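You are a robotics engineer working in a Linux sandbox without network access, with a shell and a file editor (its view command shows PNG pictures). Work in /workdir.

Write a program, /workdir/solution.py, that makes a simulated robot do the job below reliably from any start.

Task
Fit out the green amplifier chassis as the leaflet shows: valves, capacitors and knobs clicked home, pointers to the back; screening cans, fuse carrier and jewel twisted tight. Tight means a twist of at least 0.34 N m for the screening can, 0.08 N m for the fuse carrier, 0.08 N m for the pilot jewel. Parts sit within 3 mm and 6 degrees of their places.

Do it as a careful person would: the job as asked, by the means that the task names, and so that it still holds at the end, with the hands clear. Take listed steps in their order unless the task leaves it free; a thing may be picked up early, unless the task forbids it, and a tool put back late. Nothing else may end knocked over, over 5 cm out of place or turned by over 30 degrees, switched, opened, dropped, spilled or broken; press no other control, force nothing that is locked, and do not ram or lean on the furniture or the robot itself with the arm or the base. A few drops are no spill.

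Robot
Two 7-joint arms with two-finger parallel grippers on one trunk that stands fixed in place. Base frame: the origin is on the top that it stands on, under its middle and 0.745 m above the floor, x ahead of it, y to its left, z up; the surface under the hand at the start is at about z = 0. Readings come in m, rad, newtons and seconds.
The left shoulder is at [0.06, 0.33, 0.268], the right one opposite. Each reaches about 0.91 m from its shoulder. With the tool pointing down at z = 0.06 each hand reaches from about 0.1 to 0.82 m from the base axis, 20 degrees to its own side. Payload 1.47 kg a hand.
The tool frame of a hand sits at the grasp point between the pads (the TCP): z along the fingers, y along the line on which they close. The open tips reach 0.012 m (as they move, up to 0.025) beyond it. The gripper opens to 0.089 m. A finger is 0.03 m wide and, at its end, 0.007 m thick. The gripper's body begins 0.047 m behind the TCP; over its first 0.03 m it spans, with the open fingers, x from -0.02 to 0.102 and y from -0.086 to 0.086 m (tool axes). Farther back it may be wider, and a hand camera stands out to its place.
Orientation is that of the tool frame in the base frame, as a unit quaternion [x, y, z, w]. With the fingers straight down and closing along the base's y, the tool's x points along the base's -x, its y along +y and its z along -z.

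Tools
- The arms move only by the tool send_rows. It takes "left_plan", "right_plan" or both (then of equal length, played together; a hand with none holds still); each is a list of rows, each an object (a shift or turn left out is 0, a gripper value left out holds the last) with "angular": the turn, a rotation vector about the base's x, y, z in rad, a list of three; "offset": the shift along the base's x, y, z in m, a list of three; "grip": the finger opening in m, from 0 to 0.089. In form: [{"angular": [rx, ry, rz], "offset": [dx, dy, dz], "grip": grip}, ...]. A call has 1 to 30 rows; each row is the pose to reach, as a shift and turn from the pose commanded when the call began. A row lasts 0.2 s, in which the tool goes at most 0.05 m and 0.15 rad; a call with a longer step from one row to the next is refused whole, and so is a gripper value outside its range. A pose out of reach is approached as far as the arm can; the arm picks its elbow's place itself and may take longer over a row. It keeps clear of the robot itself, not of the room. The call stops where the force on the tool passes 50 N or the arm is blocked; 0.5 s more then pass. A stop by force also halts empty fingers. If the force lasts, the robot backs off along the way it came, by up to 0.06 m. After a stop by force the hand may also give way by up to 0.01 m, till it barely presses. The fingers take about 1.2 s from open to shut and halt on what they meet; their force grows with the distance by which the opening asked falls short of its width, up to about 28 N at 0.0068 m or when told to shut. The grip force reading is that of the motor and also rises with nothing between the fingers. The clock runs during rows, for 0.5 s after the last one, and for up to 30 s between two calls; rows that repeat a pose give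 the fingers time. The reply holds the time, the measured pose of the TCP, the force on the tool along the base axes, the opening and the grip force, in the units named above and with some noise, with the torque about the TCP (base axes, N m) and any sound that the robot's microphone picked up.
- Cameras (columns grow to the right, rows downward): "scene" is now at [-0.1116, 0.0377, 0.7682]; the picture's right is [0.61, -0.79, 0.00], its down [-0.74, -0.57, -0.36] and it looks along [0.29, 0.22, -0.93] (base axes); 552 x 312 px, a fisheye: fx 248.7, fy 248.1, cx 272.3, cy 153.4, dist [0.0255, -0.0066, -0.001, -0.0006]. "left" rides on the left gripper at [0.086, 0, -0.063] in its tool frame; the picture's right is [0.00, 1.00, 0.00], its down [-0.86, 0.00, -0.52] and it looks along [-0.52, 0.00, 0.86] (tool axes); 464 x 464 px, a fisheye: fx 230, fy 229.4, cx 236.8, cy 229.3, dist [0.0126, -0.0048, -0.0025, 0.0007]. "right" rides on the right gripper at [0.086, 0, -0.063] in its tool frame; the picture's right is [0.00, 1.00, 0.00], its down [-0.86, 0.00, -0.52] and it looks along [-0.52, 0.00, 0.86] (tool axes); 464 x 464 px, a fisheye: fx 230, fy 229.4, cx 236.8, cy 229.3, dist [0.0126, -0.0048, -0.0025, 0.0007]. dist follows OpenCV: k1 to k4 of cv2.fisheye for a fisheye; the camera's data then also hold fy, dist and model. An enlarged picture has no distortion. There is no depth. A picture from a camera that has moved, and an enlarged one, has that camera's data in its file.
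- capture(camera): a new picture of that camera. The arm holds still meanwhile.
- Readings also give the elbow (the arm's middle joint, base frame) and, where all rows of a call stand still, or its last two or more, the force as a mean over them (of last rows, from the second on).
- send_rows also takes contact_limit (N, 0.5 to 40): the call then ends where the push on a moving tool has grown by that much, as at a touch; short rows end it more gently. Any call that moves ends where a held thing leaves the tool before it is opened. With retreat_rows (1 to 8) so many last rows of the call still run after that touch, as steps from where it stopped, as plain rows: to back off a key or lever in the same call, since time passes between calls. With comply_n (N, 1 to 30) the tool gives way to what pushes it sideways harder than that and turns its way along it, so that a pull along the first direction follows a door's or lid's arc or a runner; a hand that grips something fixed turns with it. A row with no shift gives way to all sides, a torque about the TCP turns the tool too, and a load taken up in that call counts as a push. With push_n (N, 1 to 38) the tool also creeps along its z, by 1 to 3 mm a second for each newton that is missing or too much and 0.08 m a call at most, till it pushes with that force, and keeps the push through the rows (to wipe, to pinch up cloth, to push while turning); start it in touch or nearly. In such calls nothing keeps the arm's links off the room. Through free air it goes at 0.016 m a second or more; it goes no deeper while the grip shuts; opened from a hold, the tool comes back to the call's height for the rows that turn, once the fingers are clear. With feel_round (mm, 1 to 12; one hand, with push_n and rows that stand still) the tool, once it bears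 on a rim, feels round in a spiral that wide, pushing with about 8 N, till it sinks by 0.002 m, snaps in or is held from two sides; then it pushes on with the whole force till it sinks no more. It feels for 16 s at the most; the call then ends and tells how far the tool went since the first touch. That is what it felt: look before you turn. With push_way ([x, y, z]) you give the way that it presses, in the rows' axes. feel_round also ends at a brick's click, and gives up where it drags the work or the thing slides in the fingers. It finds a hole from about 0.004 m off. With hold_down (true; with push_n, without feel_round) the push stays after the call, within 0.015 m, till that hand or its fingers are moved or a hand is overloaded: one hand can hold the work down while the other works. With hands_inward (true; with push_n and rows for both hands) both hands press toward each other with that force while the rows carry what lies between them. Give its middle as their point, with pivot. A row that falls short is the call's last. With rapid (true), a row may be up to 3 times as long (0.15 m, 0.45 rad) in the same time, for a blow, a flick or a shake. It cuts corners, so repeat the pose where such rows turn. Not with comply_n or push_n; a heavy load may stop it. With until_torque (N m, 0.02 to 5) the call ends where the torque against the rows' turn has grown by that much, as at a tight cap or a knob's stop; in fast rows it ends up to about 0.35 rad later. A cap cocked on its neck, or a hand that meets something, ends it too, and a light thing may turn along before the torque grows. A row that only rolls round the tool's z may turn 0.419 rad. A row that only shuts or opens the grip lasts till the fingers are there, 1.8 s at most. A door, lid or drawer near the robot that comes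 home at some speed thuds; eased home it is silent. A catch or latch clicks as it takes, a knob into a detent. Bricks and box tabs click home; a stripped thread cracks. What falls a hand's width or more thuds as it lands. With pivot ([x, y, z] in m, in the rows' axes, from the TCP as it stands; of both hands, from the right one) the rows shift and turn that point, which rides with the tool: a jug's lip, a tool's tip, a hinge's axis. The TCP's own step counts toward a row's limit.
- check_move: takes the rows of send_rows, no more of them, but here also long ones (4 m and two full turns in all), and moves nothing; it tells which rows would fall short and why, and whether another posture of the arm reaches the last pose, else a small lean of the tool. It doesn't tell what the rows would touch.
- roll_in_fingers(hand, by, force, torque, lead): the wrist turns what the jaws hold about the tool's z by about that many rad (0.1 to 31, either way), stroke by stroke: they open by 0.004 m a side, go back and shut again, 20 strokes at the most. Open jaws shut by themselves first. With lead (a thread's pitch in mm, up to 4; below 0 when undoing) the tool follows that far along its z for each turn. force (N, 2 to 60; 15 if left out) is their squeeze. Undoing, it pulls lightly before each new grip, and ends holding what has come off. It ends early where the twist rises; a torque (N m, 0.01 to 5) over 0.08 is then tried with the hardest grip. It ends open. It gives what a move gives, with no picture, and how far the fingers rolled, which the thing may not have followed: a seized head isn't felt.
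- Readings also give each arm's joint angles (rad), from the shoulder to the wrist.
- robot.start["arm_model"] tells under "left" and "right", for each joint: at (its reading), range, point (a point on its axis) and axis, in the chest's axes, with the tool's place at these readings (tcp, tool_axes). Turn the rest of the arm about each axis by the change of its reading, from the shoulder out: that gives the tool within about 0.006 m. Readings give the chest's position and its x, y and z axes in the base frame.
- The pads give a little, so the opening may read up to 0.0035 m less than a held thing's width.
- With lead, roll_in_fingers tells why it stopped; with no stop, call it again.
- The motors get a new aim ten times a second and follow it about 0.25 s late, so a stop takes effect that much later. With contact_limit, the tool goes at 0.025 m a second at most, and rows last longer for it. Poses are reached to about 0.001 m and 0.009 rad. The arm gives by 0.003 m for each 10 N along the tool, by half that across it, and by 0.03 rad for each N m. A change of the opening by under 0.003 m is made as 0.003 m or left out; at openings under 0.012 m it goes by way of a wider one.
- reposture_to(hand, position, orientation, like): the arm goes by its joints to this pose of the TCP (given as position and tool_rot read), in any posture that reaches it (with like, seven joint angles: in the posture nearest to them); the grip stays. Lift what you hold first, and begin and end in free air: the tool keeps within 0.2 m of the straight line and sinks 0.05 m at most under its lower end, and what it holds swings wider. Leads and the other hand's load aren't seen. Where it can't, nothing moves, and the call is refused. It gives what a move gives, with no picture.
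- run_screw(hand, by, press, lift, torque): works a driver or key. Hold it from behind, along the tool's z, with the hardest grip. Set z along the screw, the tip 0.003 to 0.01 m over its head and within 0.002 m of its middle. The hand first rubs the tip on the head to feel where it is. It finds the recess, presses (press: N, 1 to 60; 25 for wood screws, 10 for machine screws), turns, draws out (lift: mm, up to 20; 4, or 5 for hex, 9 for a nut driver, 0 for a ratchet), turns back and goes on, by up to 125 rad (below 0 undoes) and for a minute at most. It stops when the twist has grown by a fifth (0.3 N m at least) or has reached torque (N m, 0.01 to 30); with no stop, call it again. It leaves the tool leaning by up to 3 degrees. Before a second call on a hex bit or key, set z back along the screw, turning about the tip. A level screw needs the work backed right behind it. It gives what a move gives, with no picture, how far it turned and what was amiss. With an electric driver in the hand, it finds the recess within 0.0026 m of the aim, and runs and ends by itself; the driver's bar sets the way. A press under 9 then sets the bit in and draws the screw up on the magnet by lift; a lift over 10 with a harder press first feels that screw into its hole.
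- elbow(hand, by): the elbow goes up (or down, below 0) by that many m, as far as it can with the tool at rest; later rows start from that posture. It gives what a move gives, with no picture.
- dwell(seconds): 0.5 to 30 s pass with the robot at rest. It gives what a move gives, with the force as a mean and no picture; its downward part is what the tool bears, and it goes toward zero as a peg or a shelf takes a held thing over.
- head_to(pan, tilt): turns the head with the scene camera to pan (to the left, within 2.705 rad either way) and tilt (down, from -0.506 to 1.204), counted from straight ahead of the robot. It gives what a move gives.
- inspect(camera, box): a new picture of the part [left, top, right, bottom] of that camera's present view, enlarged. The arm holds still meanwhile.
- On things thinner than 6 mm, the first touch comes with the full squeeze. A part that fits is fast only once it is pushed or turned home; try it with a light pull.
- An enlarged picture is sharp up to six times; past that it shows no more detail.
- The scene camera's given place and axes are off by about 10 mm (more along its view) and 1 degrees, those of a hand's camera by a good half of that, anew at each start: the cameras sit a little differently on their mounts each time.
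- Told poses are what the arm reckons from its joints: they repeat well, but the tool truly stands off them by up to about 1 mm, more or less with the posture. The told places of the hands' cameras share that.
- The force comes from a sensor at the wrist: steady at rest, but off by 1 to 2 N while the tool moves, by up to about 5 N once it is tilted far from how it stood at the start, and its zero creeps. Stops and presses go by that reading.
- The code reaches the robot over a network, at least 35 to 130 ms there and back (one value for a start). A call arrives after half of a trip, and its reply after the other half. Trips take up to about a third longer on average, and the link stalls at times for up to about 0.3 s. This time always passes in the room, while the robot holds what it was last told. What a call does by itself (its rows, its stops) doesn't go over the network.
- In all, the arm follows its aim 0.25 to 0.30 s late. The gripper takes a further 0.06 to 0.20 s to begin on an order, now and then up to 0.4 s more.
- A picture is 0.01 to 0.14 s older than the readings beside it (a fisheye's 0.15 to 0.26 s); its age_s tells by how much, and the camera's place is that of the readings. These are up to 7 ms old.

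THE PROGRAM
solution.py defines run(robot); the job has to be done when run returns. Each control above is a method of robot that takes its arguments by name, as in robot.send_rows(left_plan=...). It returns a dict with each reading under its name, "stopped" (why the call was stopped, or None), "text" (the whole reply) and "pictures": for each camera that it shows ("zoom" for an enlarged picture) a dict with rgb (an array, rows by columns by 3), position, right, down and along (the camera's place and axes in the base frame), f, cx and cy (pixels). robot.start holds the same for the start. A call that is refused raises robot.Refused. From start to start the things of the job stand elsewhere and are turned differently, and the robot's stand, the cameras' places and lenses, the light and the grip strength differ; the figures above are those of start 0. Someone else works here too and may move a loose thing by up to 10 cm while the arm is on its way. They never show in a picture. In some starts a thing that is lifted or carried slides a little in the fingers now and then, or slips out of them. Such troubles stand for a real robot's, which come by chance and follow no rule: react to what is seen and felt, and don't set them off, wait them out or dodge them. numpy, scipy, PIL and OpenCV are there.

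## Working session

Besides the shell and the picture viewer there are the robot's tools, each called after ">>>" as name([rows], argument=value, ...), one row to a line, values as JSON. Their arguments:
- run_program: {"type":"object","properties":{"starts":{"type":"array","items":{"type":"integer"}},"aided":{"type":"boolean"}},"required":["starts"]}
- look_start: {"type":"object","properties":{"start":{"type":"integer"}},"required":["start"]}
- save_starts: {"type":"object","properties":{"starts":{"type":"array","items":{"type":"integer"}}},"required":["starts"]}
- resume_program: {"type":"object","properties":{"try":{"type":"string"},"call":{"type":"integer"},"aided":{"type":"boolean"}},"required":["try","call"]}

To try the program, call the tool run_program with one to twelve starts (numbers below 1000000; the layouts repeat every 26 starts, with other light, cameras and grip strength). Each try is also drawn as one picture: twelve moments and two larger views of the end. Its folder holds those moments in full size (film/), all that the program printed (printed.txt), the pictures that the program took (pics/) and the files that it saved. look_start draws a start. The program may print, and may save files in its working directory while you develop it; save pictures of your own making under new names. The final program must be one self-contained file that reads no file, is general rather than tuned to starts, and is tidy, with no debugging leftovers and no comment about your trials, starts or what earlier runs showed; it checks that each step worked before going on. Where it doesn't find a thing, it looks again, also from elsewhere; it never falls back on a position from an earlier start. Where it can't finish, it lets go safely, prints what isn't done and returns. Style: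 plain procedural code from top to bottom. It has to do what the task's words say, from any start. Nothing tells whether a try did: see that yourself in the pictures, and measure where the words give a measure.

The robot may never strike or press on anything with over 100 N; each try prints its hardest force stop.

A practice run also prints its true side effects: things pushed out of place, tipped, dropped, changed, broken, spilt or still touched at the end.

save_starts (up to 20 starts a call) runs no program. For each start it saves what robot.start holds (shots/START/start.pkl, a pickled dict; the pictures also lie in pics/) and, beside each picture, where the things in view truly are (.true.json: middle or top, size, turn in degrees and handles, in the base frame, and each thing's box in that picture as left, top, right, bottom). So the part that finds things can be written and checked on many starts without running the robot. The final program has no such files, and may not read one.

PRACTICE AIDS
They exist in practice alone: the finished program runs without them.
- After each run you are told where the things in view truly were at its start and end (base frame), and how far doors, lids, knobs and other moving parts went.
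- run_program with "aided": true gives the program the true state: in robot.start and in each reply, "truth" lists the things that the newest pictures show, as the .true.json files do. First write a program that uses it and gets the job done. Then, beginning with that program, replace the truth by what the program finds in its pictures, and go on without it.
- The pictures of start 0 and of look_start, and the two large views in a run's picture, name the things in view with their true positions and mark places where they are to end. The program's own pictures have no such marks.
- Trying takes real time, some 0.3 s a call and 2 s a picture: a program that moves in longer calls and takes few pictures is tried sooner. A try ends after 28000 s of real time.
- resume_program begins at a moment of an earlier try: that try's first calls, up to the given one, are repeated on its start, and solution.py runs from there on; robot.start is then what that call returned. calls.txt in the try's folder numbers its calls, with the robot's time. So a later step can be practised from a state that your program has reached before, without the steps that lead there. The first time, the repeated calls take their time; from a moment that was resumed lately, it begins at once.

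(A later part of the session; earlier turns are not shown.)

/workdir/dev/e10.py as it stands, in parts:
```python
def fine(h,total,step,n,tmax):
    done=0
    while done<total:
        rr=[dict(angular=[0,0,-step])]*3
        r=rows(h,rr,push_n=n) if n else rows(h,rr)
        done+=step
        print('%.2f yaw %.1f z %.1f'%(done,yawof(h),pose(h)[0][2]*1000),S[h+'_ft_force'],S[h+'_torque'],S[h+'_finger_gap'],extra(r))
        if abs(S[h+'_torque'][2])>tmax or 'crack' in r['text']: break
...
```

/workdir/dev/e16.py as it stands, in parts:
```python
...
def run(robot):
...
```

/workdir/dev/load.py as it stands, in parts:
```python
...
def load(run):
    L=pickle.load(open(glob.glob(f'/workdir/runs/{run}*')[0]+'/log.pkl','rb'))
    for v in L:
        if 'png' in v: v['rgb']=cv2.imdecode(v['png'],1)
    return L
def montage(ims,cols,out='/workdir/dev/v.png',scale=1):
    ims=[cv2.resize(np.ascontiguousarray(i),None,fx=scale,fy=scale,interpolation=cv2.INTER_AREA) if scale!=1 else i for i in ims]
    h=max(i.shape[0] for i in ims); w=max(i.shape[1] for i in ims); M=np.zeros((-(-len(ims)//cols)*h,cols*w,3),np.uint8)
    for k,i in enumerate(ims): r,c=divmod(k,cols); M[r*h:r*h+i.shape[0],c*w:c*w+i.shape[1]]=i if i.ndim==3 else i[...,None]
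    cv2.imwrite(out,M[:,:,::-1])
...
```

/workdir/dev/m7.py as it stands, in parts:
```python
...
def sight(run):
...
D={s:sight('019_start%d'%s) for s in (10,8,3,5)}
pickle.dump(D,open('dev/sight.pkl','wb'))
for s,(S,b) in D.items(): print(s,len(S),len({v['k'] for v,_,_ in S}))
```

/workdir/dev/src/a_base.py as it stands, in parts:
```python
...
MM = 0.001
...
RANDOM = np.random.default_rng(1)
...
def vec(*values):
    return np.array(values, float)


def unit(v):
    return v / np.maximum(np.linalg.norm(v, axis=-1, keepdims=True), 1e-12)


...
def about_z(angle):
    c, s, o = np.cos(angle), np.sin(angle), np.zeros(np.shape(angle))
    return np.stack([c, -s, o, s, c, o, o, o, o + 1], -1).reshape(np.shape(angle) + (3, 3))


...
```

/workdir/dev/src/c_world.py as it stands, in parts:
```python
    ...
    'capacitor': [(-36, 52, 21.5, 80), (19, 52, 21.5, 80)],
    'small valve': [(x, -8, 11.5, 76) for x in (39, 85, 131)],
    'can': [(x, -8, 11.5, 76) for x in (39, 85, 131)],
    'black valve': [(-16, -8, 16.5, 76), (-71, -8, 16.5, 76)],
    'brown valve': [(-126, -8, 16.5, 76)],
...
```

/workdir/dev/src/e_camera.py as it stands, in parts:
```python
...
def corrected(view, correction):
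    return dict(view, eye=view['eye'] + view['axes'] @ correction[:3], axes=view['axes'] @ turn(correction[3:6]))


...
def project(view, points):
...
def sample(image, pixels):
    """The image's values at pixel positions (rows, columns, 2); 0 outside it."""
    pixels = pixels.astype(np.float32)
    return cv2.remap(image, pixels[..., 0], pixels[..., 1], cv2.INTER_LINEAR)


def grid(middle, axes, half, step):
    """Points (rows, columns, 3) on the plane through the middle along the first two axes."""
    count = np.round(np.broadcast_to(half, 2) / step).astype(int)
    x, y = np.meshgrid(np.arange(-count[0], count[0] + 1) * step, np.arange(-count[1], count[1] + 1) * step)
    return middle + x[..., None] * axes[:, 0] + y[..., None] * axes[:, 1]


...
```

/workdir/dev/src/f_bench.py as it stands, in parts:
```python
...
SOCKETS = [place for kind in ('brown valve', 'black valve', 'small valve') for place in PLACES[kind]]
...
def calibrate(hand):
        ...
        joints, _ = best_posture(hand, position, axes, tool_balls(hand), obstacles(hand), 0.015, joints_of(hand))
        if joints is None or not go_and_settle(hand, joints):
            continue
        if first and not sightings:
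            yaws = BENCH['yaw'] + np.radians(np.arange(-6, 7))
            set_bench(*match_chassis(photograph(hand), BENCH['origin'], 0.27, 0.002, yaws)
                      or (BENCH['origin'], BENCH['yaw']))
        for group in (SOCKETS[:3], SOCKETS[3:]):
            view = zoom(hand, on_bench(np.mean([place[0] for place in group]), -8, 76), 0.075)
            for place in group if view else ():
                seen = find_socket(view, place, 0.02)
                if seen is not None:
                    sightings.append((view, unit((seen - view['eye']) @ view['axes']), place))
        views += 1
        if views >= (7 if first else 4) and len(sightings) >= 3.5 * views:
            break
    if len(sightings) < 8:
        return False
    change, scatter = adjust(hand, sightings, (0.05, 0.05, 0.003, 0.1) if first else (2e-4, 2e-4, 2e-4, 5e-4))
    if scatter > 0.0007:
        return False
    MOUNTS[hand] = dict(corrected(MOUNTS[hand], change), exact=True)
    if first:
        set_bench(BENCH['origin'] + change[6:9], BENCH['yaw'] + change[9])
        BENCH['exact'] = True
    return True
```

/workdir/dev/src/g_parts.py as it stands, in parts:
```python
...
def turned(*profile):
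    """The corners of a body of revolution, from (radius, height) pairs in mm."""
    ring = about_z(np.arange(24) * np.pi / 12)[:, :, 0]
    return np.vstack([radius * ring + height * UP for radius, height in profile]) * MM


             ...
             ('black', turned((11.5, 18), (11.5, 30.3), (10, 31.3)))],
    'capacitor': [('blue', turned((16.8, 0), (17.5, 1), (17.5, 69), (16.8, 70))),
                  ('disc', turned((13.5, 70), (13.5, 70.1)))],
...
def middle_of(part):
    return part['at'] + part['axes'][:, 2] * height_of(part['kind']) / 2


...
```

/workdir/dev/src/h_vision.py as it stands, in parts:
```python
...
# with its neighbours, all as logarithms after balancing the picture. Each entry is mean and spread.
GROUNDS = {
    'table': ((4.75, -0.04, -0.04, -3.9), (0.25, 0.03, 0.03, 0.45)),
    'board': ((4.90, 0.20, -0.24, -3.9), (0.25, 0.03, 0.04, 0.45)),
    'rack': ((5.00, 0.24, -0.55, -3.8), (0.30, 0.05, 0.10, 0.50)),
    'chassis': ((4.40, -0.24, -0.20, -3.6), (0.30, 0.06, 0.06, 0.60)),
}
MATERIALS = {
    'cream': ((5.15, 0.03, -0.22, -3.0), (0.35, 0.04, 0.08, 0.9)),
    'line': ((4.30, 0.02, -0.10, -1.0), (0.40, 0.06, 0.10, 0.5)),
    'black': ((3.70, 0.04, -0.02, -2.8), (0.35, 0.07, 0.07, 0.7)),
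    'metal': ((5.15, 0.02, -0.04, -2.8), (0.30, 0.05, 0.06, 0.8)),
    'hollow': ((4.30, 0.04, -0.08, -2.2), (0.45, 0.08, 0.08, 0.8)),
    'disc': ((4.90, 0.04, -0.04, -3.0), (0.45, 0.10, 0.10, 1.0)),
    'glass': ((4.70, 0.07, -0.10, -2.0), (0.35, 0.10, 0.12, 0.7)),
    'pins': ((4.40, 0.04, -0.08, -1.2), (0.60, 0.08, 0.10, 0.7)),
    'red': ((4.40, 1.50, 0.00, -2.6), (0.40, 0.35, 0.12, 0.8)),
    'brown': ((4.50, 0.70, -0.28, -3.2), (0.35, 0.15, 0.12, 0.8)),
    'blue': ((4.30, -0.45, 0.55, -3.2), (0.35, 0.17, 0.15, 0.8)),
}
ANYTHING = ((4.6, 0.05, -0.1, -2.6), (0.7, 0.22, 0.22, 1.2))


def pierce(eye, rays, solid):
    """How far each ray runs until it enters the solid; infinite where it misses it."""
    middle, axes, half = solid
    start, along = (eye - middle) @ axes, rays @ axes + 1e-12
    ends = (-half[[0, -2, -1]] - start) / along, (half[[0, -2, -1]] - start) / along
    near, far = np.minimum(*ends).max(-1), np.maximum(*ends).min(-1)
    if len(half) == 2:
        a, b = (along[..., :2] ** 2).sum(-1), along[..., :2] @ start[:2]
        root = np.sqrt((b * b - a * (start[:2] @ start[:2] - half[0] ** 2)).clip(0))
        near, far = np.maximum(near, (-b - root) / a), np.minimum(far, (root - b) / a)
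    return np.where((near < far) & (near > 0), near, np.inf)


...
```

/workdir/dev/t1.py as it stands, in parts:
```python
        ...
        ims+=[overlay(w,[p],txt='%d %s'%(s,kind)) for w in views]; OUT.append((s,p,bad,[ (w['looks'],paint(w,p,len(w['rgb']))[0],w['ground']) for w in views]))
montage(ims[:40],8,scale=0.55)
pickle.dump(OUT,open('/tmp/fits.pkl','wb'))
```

View /workdir/dev/v.png

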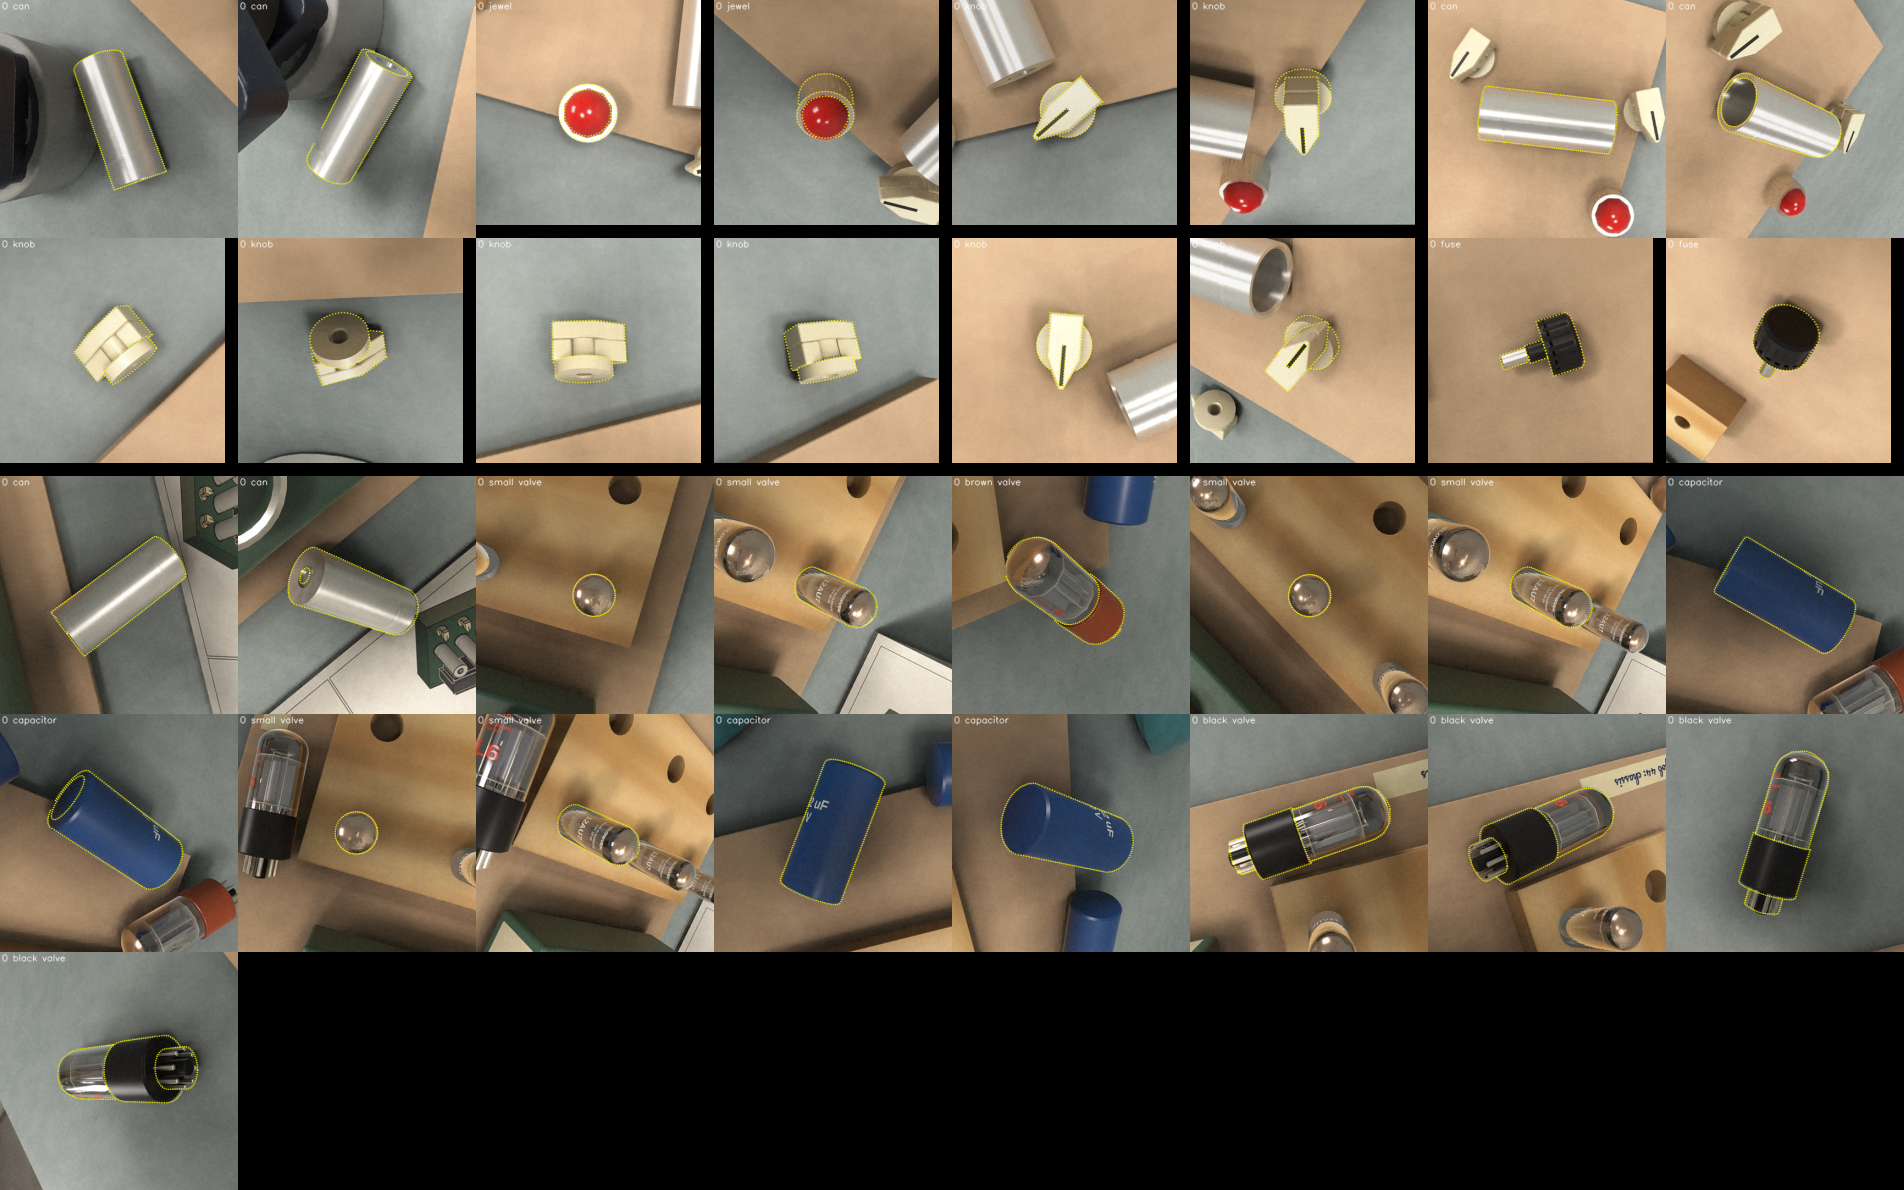

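```bash
cd /workdir; python3 dev/t1.py > /tmp/t1.txt; grep -c . /tmp/t1.txt; grep -E '^!!|none' /tmp/t1.txt | cut -c1-100; cat > dev/t2.py <<'EOF'
exec(open('/workdir/dev/load.py').read())
OUT=pickle.load(open('/tmp/fits.pkl','rb')); D={}
for s,p,bad,vs in OUT:
    if bad: continue
    for looks,lab,ground in vs:
        for k,(m,_) in enumerate(SHAPES[p['kind']]):
            M=cv2.erode(np.uint8(lab==k),np.ones((3,3)))>0
            if M.sum()>20: D.setdefault((m,p['kind']),[]).append(looks[M][RANDOM.integers(0,M.sum(),400)])
        far=cv2.dilate(np.uint8(lab>=0),np.ones((9,9)))==0
        for k,g in enumerate(GROUNDS):
            M=(cv2.erode(np.uint8(ground==k),np.ones((11,11)))>0)&far
            if M.sum()>3000: D.setdefault((g,''),[]).append(looks[M][RANDOM.integers(0,M.sum(),400)])
for k in sorted(D):
    X=np.vstack(D[k]); lo,me,hi=np.percentile(X,[16,50,84],0)
    print('%-22s n%3d'%(k,len(D[k])),me.round(2),((hi-lo)/2).round(3),'p5',np.percentile(X,5,0).round(2),'p95',np.percentile(X,95,0).round(2))
EOF
python3 dev/t2.py
```

```text
127
!!  0 brown valve  n1 [-3.6 -0.3  2.8] tilt 88/91 score 5958 next 0 col 2.01 sharp 1.19 t 0.14 0.08 
!!  0 capacitor    n2 [ 0.7 -1.  -3.2] tilt 95/90 score 16134 next 16109 col 2.57 sharp 1.14 t 0.28 
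!!  0 black valve  n2 [ 0.3  0.6 -1.6] tilt 89/91 score 16838 next 10080 col 2.65 sharp 1.17 t 0.25 
!!  4 knob         n2 [-1.   0.4 -0.1] tilt 3/0 score 4294 next 2854 col 2.72 sharp 1.02 t 0.22 0.09
!!  4 knob         n2 [-1.6  0.9 -2. ] tilt 0/0 score 4581 next 2988 col 2.52 sharp 1.16 t 0.21 0.09
!!  4 knob         n2 [-1.8  0.9 -1. ] tilt 1/0 score 4388 next 2521 col 2.32 sharp 1.16 t 0.21 0.09
!!  4 can          n2 [0.2 1.4 1.1] tilt 95/90 score 7299 next 6703 col 1.48 sharp 0.79 t 0.23 0.05 
!!  4 can          n2 [ 11.8 -10.9  23.2] tilt 7/90 score 8694 next 7712 col 2.32 sharp 0.41 t 0.24 
!!  4 can          n2 [-1.8 -0.9 -0.4] tilt 93/90 score 11070 next 11047 col 2.20 sharp 1.06 t 0.23 
!!  4 brown valve  n1 [-1.5 -1.  -1.3] tilt 90/91 score 5217 next 0 col 1.87 sharp 1.17 t 0.12 0.07 
!!  4 small valve  n2 [-1.  -0.7  1.7] tilt 1/0 score 4367 next 0 col 2.31 sharp 1.10 t 0.25 0.03 0.
!!  4 fuse         n2 [-1.2 -0.4  0.7] tilt 87/90 score 4276 next 3162 col 2.86 sharp 1.17 t 0.26 0.
!!  4 small valve  n2 [-0.2 -1.9  1. ] tilt 1/0 score 3525 next 0 col 1.97 sharp 1.17 t 0.27 0.03 0.
!!  4 capacitor    n2 [-0.9 -1.7 -4.4] tilt 94/90 score 10706 next 9888 col 1.58 sharp 1.09 t 0.27 0
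!!  4 capacitor    n2 [ 0.3 -1.2 -4.1] tilt 86/90 score 15309 next 15123 col 2.51 sharp 1.14 t 0.27 
!!  4 black valve  n2 [ 0.5 -0.8 -2.7] tilt 77/71 score 14290 next 5530 col 2.39 sharp 0.94 t 0.27 0
!!  4 black valve  n2 [ 0.1 -0.6 -0.1] tilt 87/91 score 16070 next 8091 col 2.56 sharp 1.11 t 0.28 0
!!  6 brown valve  n1 [ 1.   1.2 -4. ] tilt 101/107 score 7669 next 0 col 2.34 sharp 1.13 t 0.14 0.0
!!  6 capacitor    n1 [ 3.6 -3.3 -8.4] tilt 77/108 score 7631 next 7226 col 2.64 sharp 1.09 t 0.15 0
!!  6 black valve  n2 [-0.8 -0.3 -1. ] tilt 88/91 score 16574 next 7703 col 2.66 sharp 1.12 t 0.31 0
!! 14 knob         n2 [ 1.1 -0.5 -3.7] tilt 100/100 score 2608 next 2264 col 1.05 sharp 1.02 t 0.27 
!! 14 capacitor    n2 [-0.2 -0.2 -2.8] tilt 88/90 score 14820 next 14684 col 2.32 sharp 1.20 t 0.28 
!! 14 capacitor    n2 [ 0.  -1.2 -3.3] tilt 85/90 score 15176 next 15160 col 2.43 sharp 1.18 t 0.28 
!! 14 small valve  n2 [-0.9  0.5  1.6] tilt 1/0 score 4288 next 0 col 2.20 sharp 1.16 t 0.30 0.03 0.
!! 21 can          n2 [-0.5  0.2 -1.6] tilt 99/78 score 3698 next 2792 col 0.55 sharp 0.85 t 0.28 0.
!! 21 can          n2 [ 1.4 -0.1  2. ] tilt 101/103 score 9421 next 8476 col 1.64 sharp 0.98 t 0.24 
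!! 21 can          n2 [-0.8  0.3  1.6] tilt 92/91 score 9749 next 9102 col 2.01 sharp 1.04 t 0.27 0.
!! 21 capacitor    n2 [-0.2 -0.3 -1.9] tilt 91/90 score 14051 next 13920 col 2.16 sharp 1.12 t 0.25 
!! 21 capacitor    n1 [ 0.4 -0.6 -2.4] tilt 89/90 score 7077 next 6453 col 2.31 sharp 1.19 t 0.12 0.
!! 24 can          n2 [10.4  3.4 -0.1] tilt 89/90 score 6287 next 6287 col 1.43 sharp 0.94 t 0.27 0.
!! 24 capacitor    n2 [ 0.4  1.5 -2.2] tilt 86/90 score 14773 next 14193 col 2.34 sharp 1.18 t 0.27 
!! 24 small valve  n2 [-0.4  1.6  1.6] tilt 3/0 score 4363 next 0 col 2.19 sharp 1.19 t 0.29 0.03 0.
!! 11 can          n2 [ 0.5  0.2 -1.7] tilt 90/90 score 7427 next 7305 col 1.16 sharp 1.11 t 0.27 0.
!! 11 can          n2 [ 0.4  0.5 -2.7] tilt 94/90 score 8795 next 8728 col 1.61 sharp 1.04 t 0.29 0.
!! 11 knob         n2 [ 0.1  0.5 -1.6] tilt 0/0 score 4733 next 2920 col 2.63 sharp 1.18 t 0.25 0.10
!! 11 black valve  n2 [-0.   0.8 -1.8] tilt 88/91 score 16356 next 7275 col 2.63 sharp 1.13 t 0.25 0
!! 11 capacitor    n2 [ 0.2 -0.  -2.2] tilt 89/90 score 12954 next 12261 col 1.94 sharp 1.12 t 0.26 
!!  2 can          n2 [-0.5  0.2 -1.6] tilt 99/78 score 3698 next 2792 col 0.55 sharp 0.85 t 0.23 0.
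!!  2 can          n2 [ 1.4 -0.1  2. ] tilt 101/103 score 9421 next 8476 col 1.64 sharp 0.98 t 0.31 
!!  2 can          n2 [-0.8  0.3  1.6] tilt 92/91 score 9749 next 9102 col 2.01 sharp 1.04 t 0.31 0.
!!  2 capacitor    n2 [-0.2 -0.3 -1.9] tilt 91/90 score 14051 next 13920 col 2.16 sharp 1.12 t 0.29 
!!  2 capacitor    n1 [ 0.4 -0.6 -2.4] tilt 89/90 score 7077 next 6453 col 2.31 sharp 1.19 t 0.15 0.
('black', 'black valve') n 22 [ 3.69  0.05 -0.04 -2.66] [0.227 0.03  0.033 0.939] p5 [ 3.4  -0.01 -0.17 -3.44] p95 [ 4.25  0.13 -0.01 -0.8 ]
('black', 'fuse')      n 25 [ 3.52  0.05 -0.05 -1.28] [0.475 0.053 0.04  0.63 ] p5 [ 2.63 -0.04 -0.23 -2.86] p95 [ 4.18  0.21 -0.02 -0.56]
('blue', 'capacitor')  n  6 [ 4.45 -0.3   0.37 -3.21] [0.132 0.083 0.048 0.687] p5 [ 4.05 -0.42  0.2  -3.84] p95 [ 4.7  -0.08  0.44 -1.6 ]
('board', '')          n164 [ 4.86  0.19 -0.24 -3.74] [0.168 0.018 0.044 0.558] p5 [ 4.31  0.16 -0.38 -4.17] p95 [ 5.05  0.22 -0.22 -2.16]
('brown', 'brown valve') n  4 [ 4.17  0.65 -0.45 -3.03] [0.235 0.108 0.121 0.911] p5 [ 3.87  0.23 -0.6  -3.66] p95 [ 4.67  0.73 -0.14 -1.12]
('chassis', '')        n 65 [ 4.27 -0.01 -0.26 -3.21] [0.386 0.132 0.104 0.813] p5 [ 3.97 -0.24 -0.42 -3.95] p95 [ 5.17  0.1  -0.15 -1.39]
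('cream', 'knob')      n108 [ 5.04  0.08 -0.19 -2.35] [0.279 0.038 0.053 0.923] p5 [ 4.33  0.02 -0.31 -4.14] p95 [ 5.25  0.19 -0.11 -1.27]
('disc', 'capacitor')  n  2 [ 5.06  0.17 -0.18 -2.65] [0.12  0.041 0.077 1.207] p5 [ 4.96  0.07 -0.24 -4.11] p95 [ 5.23  0.2   0.03 -1.28]
('glass', 'black valve') n 22 [ 4.65  0.04 -0.07 -1.85] [0.254 0.077 0.076 0.613] p5 [ 4.21 -0.04 -0.29 -2.99] p95 [ 5.14  0.25 -0.01 -0.96]
('glass', 'brown valve') n  6 [ 4.73  0.13 -0.18 -2.21] [0.246 0.086 0.091 0.786] p5 [ 4.28  0.02 -0.34 -3.46] p95 [ 5.15  0.3  -0.03 -1.18]
('glass', 'small valve') n 40 [ 4.89  0.16 -0.29 -1.98] [0.221 0.053 0.102 0.685] p5 [ 4.44  0.05 -0.48 -3.2 ] p95 [ 5.3   0.25 -0.15 -1.05]
('hollow', 'can')      n 12 [ 4.53  0.04 -0.1  -2.41] [0.316 0.054 0.055 0.832] p5 [ 4.05 -0.02 -0.25 -3.47] p95 [ 5.15  0.19 -0.04 -1.21]
('line', 'knob')       n 49 [ 4.2   0.08 -0.12 -0.31] [0.373 0.024 0.038 0.205] p5 [ 3.71  0.04 -0.18 -0.66] p95 [ 4.83  0.14 -0.07 -0.05]
('metal', 'can')       n 24 [ 5.    0.02 -0.06 -2.77] [0.228 0.024 0.029 0.691] p5 [ 4.63 -0.01 -0.15 -3.81] p95 [ 5.35  0.11 -0.01 -1.7 ]
('metal', 'fuse')      n 13 [ 4.83  0.04 -0.1  -1.5 ] [0.431 0.059 0.058 0.663] p5 [ 4.18 -0.02 -0.29 -3.02] p95 [ 5.44  0.2  -0.03 -0.49]
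('metal', 'jewel')     n  4 [ 5.24  0.07 -0.07 -0.91] [0.252 0.096 0.051 0.385] p5 [ 4.78  0.01 -0.13 -1.51] p95 [ 5.43  0.35 -0.01 -0.39]
('mirror', 'jewel')    n  2 [ 4.74  0.22 -0.29 -2.89] [0.087 0.013 0.015 0.606] p5 [ 4.5   0.18 -0.31 -3.57] p95 [ 4.82  0.24 -0.24 -1.75]
('pins', 'black valve') n 18 [ 4.66  0.05 -0.12 -1.08] [0.647 0.062 0.069 0.6  ] p5 [ 3.22 -0.03 -0.24 -2.1 ] p95 [ 5.16  0.18 -0.03 -0.29]
('pins', 'brown valve') n  2 [ 4.53  0.08 -0.13 -0.96] [0.724 0.055 0.08  0.513] p5 [ 3.06  0.02 -0.23 -1.91] p95 [ 5.31  0.19 -0.   -0.27]
('pins', 'small valve') n 17 [ 4.97  0.22 -0.46 -2.32] [0.127 0.022 0.057 0.294] p5 [ 4.71  0.2  -0.52 -2.86] p95 [ 5.17  0.26 -0.36 -1.84]
('rack', '')           n 57 [ 5.03  0.22 -0.43 -3.52] [0.197 0.041 0.085 0.7  ] p5 [ 4.37  0.15 -0.56 -4.07] p95 [ 5.25  0.3  -0.29 -1.5 ]
('red', 'jewel')       n  4 [ 4.23  1.23 -0.11 -1.64] [0.168 0.215 0.047 1.   ] p5 [ 3.73  0.68 -0.21 -2.94] p95 [ 4.52  1.59 -0.05 -0.32]
('table', '')          n140 [ 4.81 -0.03 -0.04 -3.71] [0.153 0.017 0.022 0.381] p5 [ 4.46 -0.05 -0.16 -4.05] p95 [ 5.12  0.03 -0.03 -2.05]
```

```bash
cd /workdir; sed -i "s|glob.glob(f'/workdir/runs/{run}\*')\[0\]|f'/workdir/runs/{run}'|" dev/load.py; python3 - <<'EOF'
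exec(open('/workdir/dev/load.py').read())
def rect(v,c,ex,ey,hx,hy,res=0.1):
    P=grid(c,np.c_[ex,-ey],(hx*MM,hy*MM),res*MM); im=sample(v['rgb'],project(v,P)).copy()
    im=(255*(im/255.)**0.6).astype(np.uint8)
    H,W=im.shape[:2]
    for x in range(-hx//5*5,hx,5):
        u=int(W//2+x/res); 
        for y in range(-hy//5*5,hy,5):
            w=int(H//2-y/res); cv2.circle(im,(u,w),2 if x%10==0 and y%10==0 else 1,(0,255,255) if x or y else (255,0,0),-1)
    return im
OUT=pickle.load(open('/tmp/fits.pkl','rb'))
ims=[]
for s in (0,14):
  L=load('021_start%d'%s); C=[v for v in L if v['tag']=='close' and 'capac' in v['thing']['name'] and v['k']==0]
  for v in C:
    c=vec(*v['thing']['centre']); p=min([o[1] for o in OUT if o[0]==s],key=lambda p:np.linalg.norm(middle_of(p)-c))
    ex=unit(p['axes'][:,2]*(1,1,0)); ims.append(rect(v,c,ex,unit(np.cross(v['eye']-c,ex)),44,22)); print(unit(v['eye']-c))
montage(ims,2)
EOF
```

```text
[-0.253  0.107  0.962]
[0.002 0.001 1.   ]
[ 0.001 -0.001  1.   ]
[ 0.002 -0.002  1.   ]
```

View /workdir/dev/v.png

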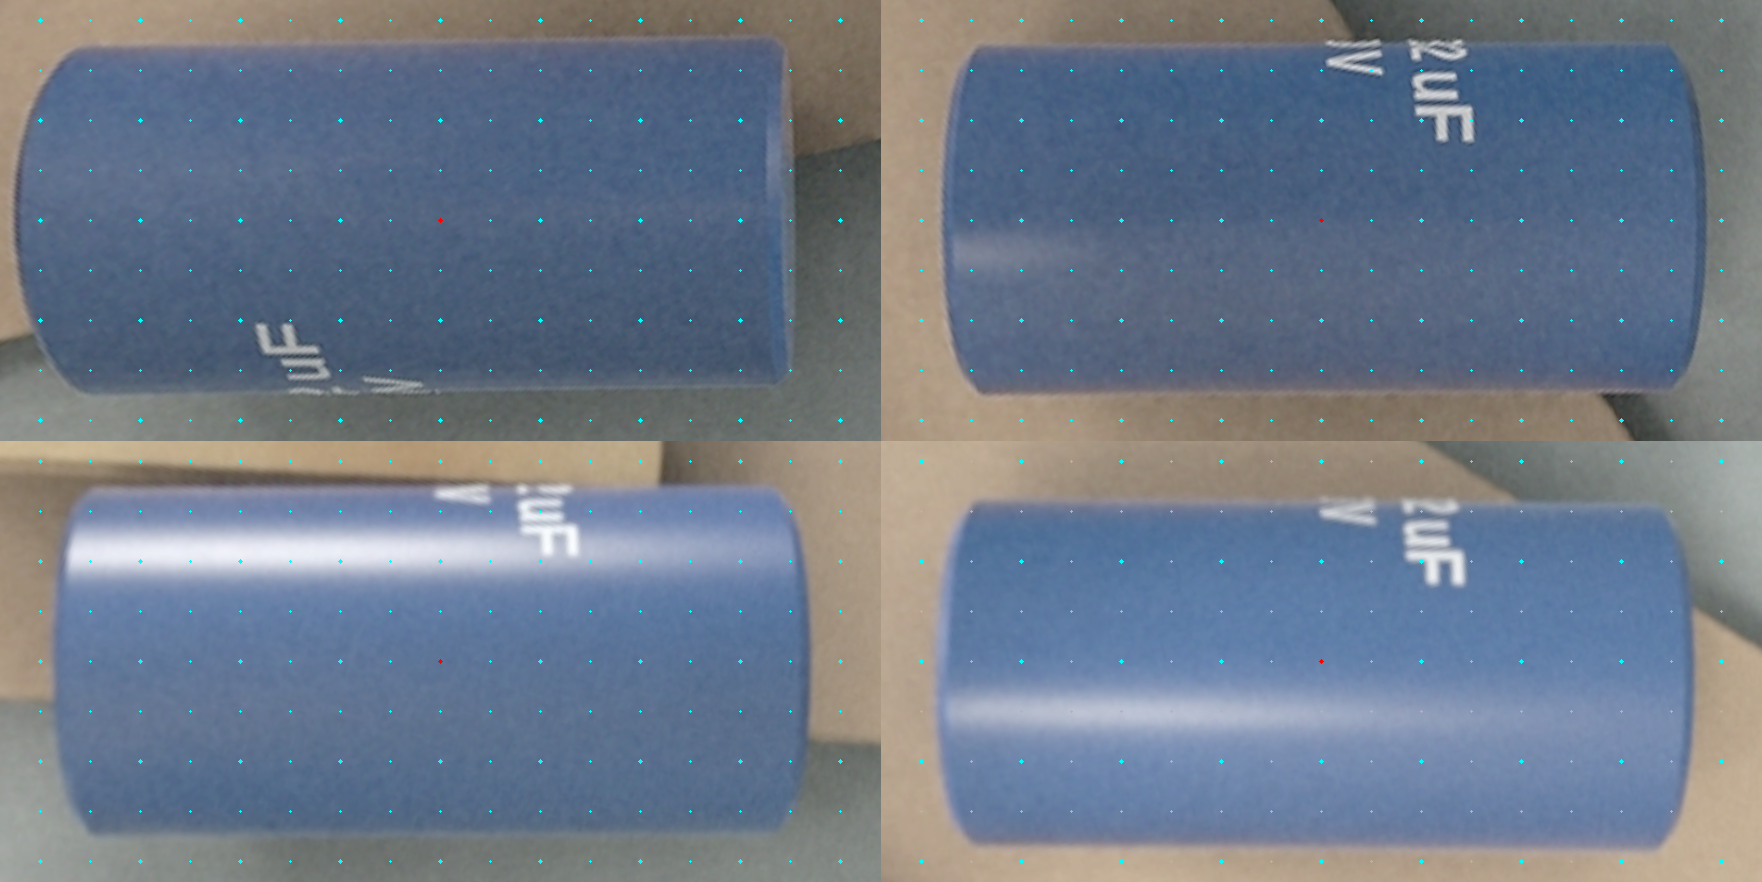

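```bash
cd /workdir; cat > dev/m8.py <<'EOF'
exec(open('/workdir/dev/load.py').read())
D=pickle.load(open('dev/sight.pkl','rb'))
M0=np.array([[0,1,0],[-0.856,0,-0.517],[-0.517,0,0.856]]).T; M0=Rotation.from_matrix(M0).as_matrix(); m0=vec(0.086,0,-0.063)
def fit(S,b,use=None,sz=0.0004,z0=0.001):
    o,yaw=b
    def res(x,S):
        E=[]; R=about_z(yaw+x[9])
        for v,d,p in S:
            tp,tR=v['tool']; w=corrected(dict(eye=tp+tR@m0,axes=tR@M0),x)
            P=o+x[6:9]+R@vec(p[0],p[1],p[3])*MM
            E.append(np.cross((P-w['eye'])@w['axes'],d)/0.0003)
        return np.array(E)
    U=[s for s in S if use is None or s[0]['k']//2 in use]
    f=least_squares(lambda x:np.r_[res(x,U).ravel(),x[:6]/np.repeat([0.006,0.012],3),(x[8]-z0)/sz],np.zeros(10),loss='soft_l1',x_scale=0.01)
    return f.x,res(f.x,S)*0.3,U
for s,(S,b) in D.items():
    if s==10:
        for k in sorted({v['k']//2 for v,_,_ in S}):
            v=[v for v,_,_ in S if v['k']//2==k]; p,R=v[0]['tool']; print(k,len(v),(p*1e3).round(),'lean %.2f'%np.arccos(-R[2,2]),'yaw %.1f'%np.arctan2(-R[1,0],-R[0,0]))
    for use,sz in ((None,0.01),(None,0.0003),((0,1,2,3,4,5,6,7),0.0003),((0,1,3,5,7,8,10),0.0003)):
        x,r,U=fit(S,b,use,sz)
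        print(s,len(U),'mount',(M0@x[:3]*1e3).round(1),np.degrees(x[3:6]).round(2),'org',((b[0]+x[6:9])*1e3).round(1),'yaw %.2f'%np.degrees(b[1]+x[9]),'rms %.2f'%np.sqrt((r**2).sum(1).mean()))
    x,r,U=fit(S,b,None,0.01)
    for p in SOCKETS:
        E=[]
        for (v,d,q) in S:
            if q==p:
                tp,tR=v['tool']; w=corrected(dict(eye=tp+tR@m0,axes=tR@M0),x); E.append((w['eye'],w['axes']@d))
        M=sum(np.eye(3)-np.outer(d,d) for e,d in E); P=np.linalg.solve(M,sum((np.eye(3)-np.outer(d,d))@e for e,d in E))
        print('   ',((P-b[0]-x[6:9]*(1,1,0))@about_z(b[1]+x[9])*1e3).round(1),end='')
    print()
EOF
python3 dev/m8.py
```

```text
0 6 [541. 197. 322.] lean 0.10 yaw -0.8
1 9 [539. 269. 154.] lean 0.00 yaw -0.7
2 9 [432. 158. 153.] lean 0.00 yaw -0.7
3 8 [320. 124. 164.] lean nan yaw -2.2
4 7 [409. 216. 163.] lean 0.00 yaw -2.2
5 9 [447. 346. 164.] lean 0.00 yaw 2.4
6 7 [339. 234. 164.] lean 0.00 yaw 2.4
7 6 [391. 302. 293.] lean 0.00 yaw 2.4
8 8 [464. 301. 164.] lean 0.00 yaw 0.9
9 6 [483. 140. 176.] lean 0.60 yaw -0.7
10 6 [389. 196. 294.] lean 0.00 yaw -2.2
10 81 mount [-0.4  1.2 -2. ] [ 0.39 -0.47  0.66] org [455.8 250.3   0.9] yaw -134.95 rms 0.28
10 81 mount [-0.4  1.2 -2.1] [ 0.39 -0.47  0.66] org [455.8 250.3   0.9] yaw -134.95 rms 0.28
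10 61 mount [-0.2  1.2 -2.2] [ 0.36 -0.46  0.64] org [455.8 250.3   1. ] yaw -134.94 rms 0.29
10 52 mount [-0.3  1.3 -2.3] [ 0.37 -0.45  0.65] org [455.7 250.2   1. ] yaw -134.96 rms 0.31
    [-125.8   -8.1   77.1]    [-16.  -8.  77.]    [-70.9  -8.   77.1]    [39.  -8.  76.9]    [85.  -8.  76.8]    [131.1  -8.1  76.7]
8 79 mount [ 2.  -0.6 -1.5] [-0.11  0.12 -0.08] org [456.1 249.8   1.5] yaw -135.01 rms 0.23
8 79 mount [ 2.  -0.6 -1.3] [-0.11  0.12 -0.07] org [456.1 249.8   1.4] yaw -135.02 rms 0.23
8 60 mount [ 1.8 -0.7 -1. ] [-0.06  0.12 -0.07] org [456.1 249.8   1. ] yaw -135.03 rms 0.27
8 50 mount [ 2.1 -0.5 -1. ] [-0.15  0.12 -0.11] org [456.1 249.8   1.1] yaw -135.01 rms 0.27
    [-125.8   -8.    77.6]    [-16.   -8.   77.7]    [-70.9  -8.   77.7]    [39.  -8.  77.7]    [85.  -8.  77.5]    [130.9  -8.   77.6]
3 79 mount [-4.5  3.7  1.2] [ 0.06  0.14 -0.3 ] org [455.8 249.3   0.9] yaw -135.05 rms 0.44
3 79 mount [-4.5  3.7  1.2] [ 0.06  0.14 -0.3 ] org [455.8 249.3   0.9] yaw -135.05 rms 0.44
3 60 mount [-4.7  3.6  1.1] [ 0.16  0.19 -0.34] org [455.8 249.3   0.9] yaw -134.99 rms 0.48
3 50 mount [-4.4  3.7  1. ] [ 0.01  0.15 -0.29] org [455.8 249.2   1.1] yaw -135.10 rms 0.46
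    [-125.8   -8.1   77.3]    [-16.   -8.1  77.1]    [-70.9  -8.   77.2]    [38.9 -8.  77. ]    [84.9 -8.  76.8]    [130.9  -8.1  76.8]
5 78 mount [ 5.6  4.9 -2.3] [-0.37 -0.1   0.69] org [455.8 249.5   1.1] yaw -134.99 rms 0.22
5 78 mount [ 5.6  4.9 -2.3] [-0.37 -0.1   0.7 ] org [455.8 249.5   1.1] yaw -134.99 rms 0.22
5 58 mount [ 5.6  5.1 -2.2] [-0.37 -0.16  0.7 ] org [455.8 249.5   1. ] yaw -135.01 rms 0.23
5 50 mount [ 5.5  5.  -2.1] [-0.33 -0.14  0.73] org [455.8 249.6   1. ] yaw -135.05 rms 0.24
    [-125.9   -8.    77.2]    [-16.   -8.   77.1]    [-71.  -8.  77.]    [39.  -8.  77.2]    [84.9 -8.  77.2]    [130.9  -8.   77.3]/workdir/dev/m8.py:19: RuntimeWarning: invalid value encountered in arccos
  v=[v for v,_,_ in S if v['k']//2==k]; p,R=v[0]['tool']; print(k,len(v),(p*1e3).round(),'lean %.2f'%np.arccos(-R[2,2]),'yaw %.1f'%np.arctan2(-R[1,0],-R[0,0]))
```

```bash
cd /workdir; python3 - <<'EOF'
s=open('/workdir/dev/src/h_vision.py').read()
i=s.index('GROUNDS = {'); j=s.index('def pierce')
s=s[:i]+'''GROUNDS = {
    'table': ((4.80, -0.03, -0.04, -3.8), (0.20, 0.020, 0.025, 0.45)),
    'board': ((4.86, 0.19, -0.24, -3.8), (0.20, 0.022, 0.045, 0.50)),
    'rack': ((5.03, 0.23, -0.46, -3.6), (0.22, 0.040, 0.085, 0.55)),
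    'chassis': ((4.30, -0.20, -0.18, -3.5), (0.25, 0.070, 0.070, 0.60)),
}
MATERIALS = {
    'cream': ((5.02, 0.07, -0.19, -2.5), (0.30, 0.040, 0.055, 0.9)),
    'line': ((4.30, 0.07, -0.12, -0.7), (0.40, 0.040, 0.050, 0.5)),
    'black': ((3.62, 0.05, -0.04, -2.2), (0.33, 0.045, 0.045, 1.0)),
    'metal': ((5.02, 0.02, -0.06, -2.6), (0.27, 0.035, 0.040, 0.8)),
    'hollow': ((4.45, 0.04, -0.10, -2.4), (0.35, 0.055, 0.060, 0.8)),
    'disc': ((5.00, 0.10, -0.11, -2.8), (0.30, 0.080, 0.085, 1.0)),
    'glass': ((4.72, 0.09, -0.15, -1.9), (0.28, 0.085, 0.115, 0.6)),
    'pins': ((4.50, 0.05, -0.12, -1.2), (0.60, 0.060, 0.075, 0.6)),
    'red': ((4.23, 1.25, -0.11, -1.9), (0.25, 0.250, 0.080, 1.0)),
    'brown': ((4.20, 0.64, -0.43, -3.0), (0.25, 0.120, 0.120, 0.9)),
    'blue': ((4.35, -0.33, 0.42, -3.2), (0.22, 0.110, 0.100, 0.8)),
}
ANYTHING = ((4.6, 0.05, -0.1, -2.6), (0.7, 0.22, 0.22, 1.2))


'''+s[j:]
open('/workdir/dev/src/h_vision.py','w').write(s)
s=open('/workdir/dev/src/g_parts.py').read()
s=s.replace("turned((16.8, 0), (17.5, 1), (17.5, 69), (16.8, 70))","turned((16, 0), (17.3, 1.4), (17.3, 68.6), (16, 70))")
open('/workdir/dev/src/g_parts.py','w').write(s)
s=open('/workdir/dev/src/c_world.py').read()
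s=s.replace("11.5, 76)","11.5, 77)").replace("16.5, 76)","16.5, 77)")
open('/workdir/dev/src/c_world.py','w').write(s)
s=open('/workdir/dev/src/f_bench.py').read()
s=s.replace("(0.05, 0.05, 0.003, 0.1)","(0.05, 0.05, 0.0003, 0.1)").replace("-8, 76), 0.075)","-8, 77), 0.075)")
open('/workdir/dev/src/f_bench.py','w').write(s)
s=open('/workdir/dev/load.py').read()
s=s.replace("    return L\n","""    if run.startswith('021'):
        for v in L:
            o,y=v['bench']; v['eye']=v['eye']+(o[2]-0.0011)*v['left'][0][1][:,2]; v['bench']=(o*(1,1,0),y)
    return L
""",1)
open('/workdir/dev/load.py','w').write(s)
EOF
python3 dev/t1.py > /tmp/t1.txt; grep -c . /tmp/t1.txt; grep -E '^!!|none' /tmp/t1.txt | cut -c1-92;python3 dev/t2.py | cut -c1-95
```

```text
126
!!  0 brown valve  n1 [-3.6 -0.3  2.8] tilt 88/91 score 5713 next 0 col 1.90 sharp 1.19 t 0.
!!  0 black valve  n2 [ 0.3  0.6 -1.7] tilt 88/91 score 16504 next 7957 col 2.59 sharp 1.17 
!!  4 knob         n2 [-1.6  1.5 -0.8] tilt 0/0 score 5039 next 3367 col 2.89 sharp 1.16 t 0
!!  4 can          n2 [-0.1  1.3  1.9] tilt 94/90 score 7400 next 6841 col 1.42 sharp 0.86 t
!!  4 can          n2 [ 12.4 -10.5  24.3] tilt 7/90 score 9895 next 9709 col 2.62 sharp 0.42
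!!  4 can          n2 [-1.5 -0.6  1. ] tilt 92/90 score 11281 next 11108 col 2.21 sharp 1.09
!!  4 brown valve  n1 [-2.7 -1.   0.3] tilt 90/91 score 4783 next 0 col 1.68 sharp 1.18 t 0.
!!  4 small valve  n2 [-1.6 -0.   2. ] tilt 2/0 score 4237 next 0 col 2.15 sharp 1.16 t 0.27
!!  4 small valve  n2 [-0.9 -1.1  1.9] tilt 1/0 score 4052 next 0 col 2.31 sharp 1.18 t 0.27
!!  4 capacitor    n2 [-1.6 -1.5 -0.4] tilt 89/90 score 13754 next 13132 col 2.11 sharp 1.20
!!  4 small valve  n2 [-2.1 -0.4  1.7] tilt 1/0 score 4534 next 0 col 2.39 sharp 1.15 t 0.28
!!  4 black valve  n2 [-0.6 -0.3  0.7] tilt 88/91 score 15537 next 6171 col 2.40 sharp 1.13 
!!  6 brown valve  n1 [ 1.2  2.5 -5.9] tilt 101/107 score 6997 next 0 col 2.08 sharp 1.15 t 
!!  6 capacitor    n1 [ 2.4 -2.1 -5.6] tilt 76/108 score 7812 next 7505 col 2.68 sharp 1.08 
!!  6 black valve  n2 [-1.  -0.2 -1. ] tilt 88/91 score 16588 next 5708 col 2.63 sharp 1.15 
!! 14 knob         n2 [ 3.2 -6.7 -3.2] tilt 7/100 score 1778 next 1730 col 1.25 sharp 0.69 t
!! 14 can          n2 [ 0.  -0.1  1.8] tilt 93/91 score 11562 next 10459 col 2.15 sharp 1.07
!! 14 small valve  n2 [-0.9  0.5  1.6] tilt 2/0 score 4072 next 0 col 2.04 sharp 1.15 t 0.25
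!! 14 small valve  n2 [-1.2  0.6  1.9] tilt 2/0 score 4462 next 0 col 2.31 sharp 1.16 t 0.23
!! 21 can          n2 [-0.6 -0.3 -2.7] tilt 97/78 score 4538 next 3714 col 0.73 sharp 0.88 t
!! 21 can          n2 [ 2.3 -1.9  0.7] tilt 99/103 score 11260 next 10251 col 2.26 sharp 0.8
!! 21 can          n2 [-0.8  0.2  1.9] tilt 92/91 score 10187 next 9614 col 2.11 sharp 1.04 
!! 21 small valve  n2 [-1.1  0.8 -0. ] tilt 3/0 score 3488 next 0 col 1.65 sharp 1.14 t 0.27
!! 21 small valve  n2 [-1.1  0.6  1.2] tilt 4/0 score 3476 next 0 col 1.57 sharp 1.15 t 0.30
!! 24 can          n2 [9.2 3.2 0.3] tilt 91/90 score 8025 next 7966 col 1.85 sharp 0.93 t 0.
!! 24 small valve  n2 [-0.5  1.7  1.6] tilt 4/0 score 4209 next 0 col 2.07 sharp 1.19 t 0.29
!! 11 can          n2 [3.5 2.9 1.8] tilt 81/90 score 5524 next 5495 col 1.06 sharp 0.70 t 0.
!! 11 small valve  n2 [-0.7  0.6  1.6] tilt 2/0 score 4067 next 0 col 2.00 sharp 1.17 t 0.34
!!  2 jewel        n2 [ 0.5 -0.5  1.7] tilt 10/0 score 4236 next 3039 col 2.51 sharp 1.19 t 
!!  2 can          n2 [ 0.2 -0.   1.5] tilt 93/89 score 10146 next 10025 col 1.91 sharp 0.99
!!  2 capacitor    n1 [ 3.   1.1 -4.8] tilt 79/75 score 8157 next 7858 col 2.68 sharp 1.19 t
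!!  2 small valve  n2 [-0.4  0.4  1.6] tilt 2/0 score 3583 next 0 col 1.66 sharp 1.17 t 0.27
!!  2 small valve  n2 [-0.4 -0.1  1.7] tilt 2/0 score 4163 next 0 col 2.10 sharp 1.16 t 0.27
('black', 'black valve') n 25 [ 3.71  0.05 -0.05 -2.64] [0.214 0.028 0.042 0.936] p5 [ 3.45 -0.
('black', 'fuse')      n 29 [ 3.55  0.05 -0.05 -1.25] [0.42  0.042 0.039 0.566] p5 [ 2.88 -0.01
('blue', 'capacitor')  n 21 [ 4.45 -0.29  0.38 -3.27] [0.155 0.096 0.057 0.704] p5 [ 4.16 -0.41
('board', '')          n174 [ 4.86  0.19 -0.24 -3.77] [0.151 0.013 0.017 0.537] p5 [ 4.4   0.16
('brown', 'brown valve') n  3 [ 4.2   0.66 -0.44 -3.06] [0.218 0.13  0.133 0.899] p5 [ 3.65  0.
('chassis', '')        n 50 [ 4.34 -0.02 -0.22 -3.16] [0.386 0.134 0.067 0.838] p5 [ 3.99 -0.24
('cream', 'knob')      n120 [ 5.02  0.08 -0.19 -2.39] [0.268 0.031 0.047 0.924] p5 [ 4.31  0.02
('disc', 'capacitor')  n  4 [ 4.85  0.17 -0.18 -2.9 ] [0.322 0.128 0.128 1.16 ] p5 [ 4.55 -0.04
('glass', 'black valve') n 26 [ 4.68  0.05 -0.07 -1.91] [0.247 0.081 0.099 0.637] p5 [ 4.25 -0.
('glass', 'brown valve') n  4 [ 4.7   0.11 -0.16 -2.1 ] [0.284 0.089 0.088 0.75 ] p5 [ 4.24  0.
('glass', 'small valve') n 26 [ 4.92  0.15 -0.21 -1.95] [0.235 0.051 0.081 0.704] p5 [ 4.44  0.
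('hollow', 'can')      n 15 [ 4.58  0.05 -0.09 -2.35] [0.279 0.057 0.057 0.866] p5 [ 4.12  0.  
('line', 'knob')       n 53 [ 4.14  0.07 -0.12 -0.28] [0.362 0.024 0.038 0.182] p5 [ 3.7   0.04
('metal', 'can')       n 28 [ 5.01  0.03 -0.06 -2.79] [0.219 0.021 0.029 0.725] p5 [ 4.66 -0.01
('metal', 'fuse')      n 15 [ 4.83  0.05 -0.1  -1.45] [0.359 0.05  0.062 0.504] p5 [ 4.41 -0.01
('metal', 'jewel')     n  4 [ 5.22  0.06 -0.07 -0.9 ] [0.239 0.099 0.051 0.379] p5 [ 4.77  0.  
('mirror', 'jewel')    n  2 [ 4.71  0.22 -0.29 -2.97] [0.08  0.01  0.014 0.601] p5 [ 4.48  0.17
('pins', 'black valve') n 21 [ 4.69  0.05 -0.12 -1.05] [0.618 0.052 0.073 0.575] p5 [ 3.29 -0.0
('pins', 'brown valve') n  2 [ 4.54  0.08 -0.13 -0.88] [0.741 0.054 0.083 0.513] p5 [ 3.1   0.0
('pins', 'small valve') n 10 [ 4.98  0.22 -0.4  -2.41] [0.123 0.021 0.027 0.291] p5 [ 4.73  0.2
('rack', '')           n 48 [ 5.04  0.22 -0.39 -3.54] [0.198 0.04  0.054 0.696] p5 [ 4.39  0.15
('red', 'jewel')       n  4 [ 4.2   1.21 -0.11 -1.61] [0.165 0.222 0.049 0.966] p5 [ 3.7   0.68
('table', '')          n156 [ 4.81 -0.03 -0.04 -3.72] [0.142 0.012 0.01  0.354] p5 [ 4.46 -0.05
```

```bash
cd /workdir; sed -i 's|        ims+=\[overlay(w,\[p\],txt=.%d %s.%(s,kind)) for w in views\]; OUT|        ims+=[overlay(w,[p],txt="%d %s"%(s,kind)) for w in views if (np.abs(e).max()>2.2 or abs(tilt-t["tilt"])>3.5) and kind!="small valve"]; OUT|; s|montage(ims\[:40\],8,scale=0.55)|montage(ims[:24],6,scale=0.72)|' dev/t1.py; python3 dev/t1.py > /tmp/t1.txt
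```

```text
(no output)
```

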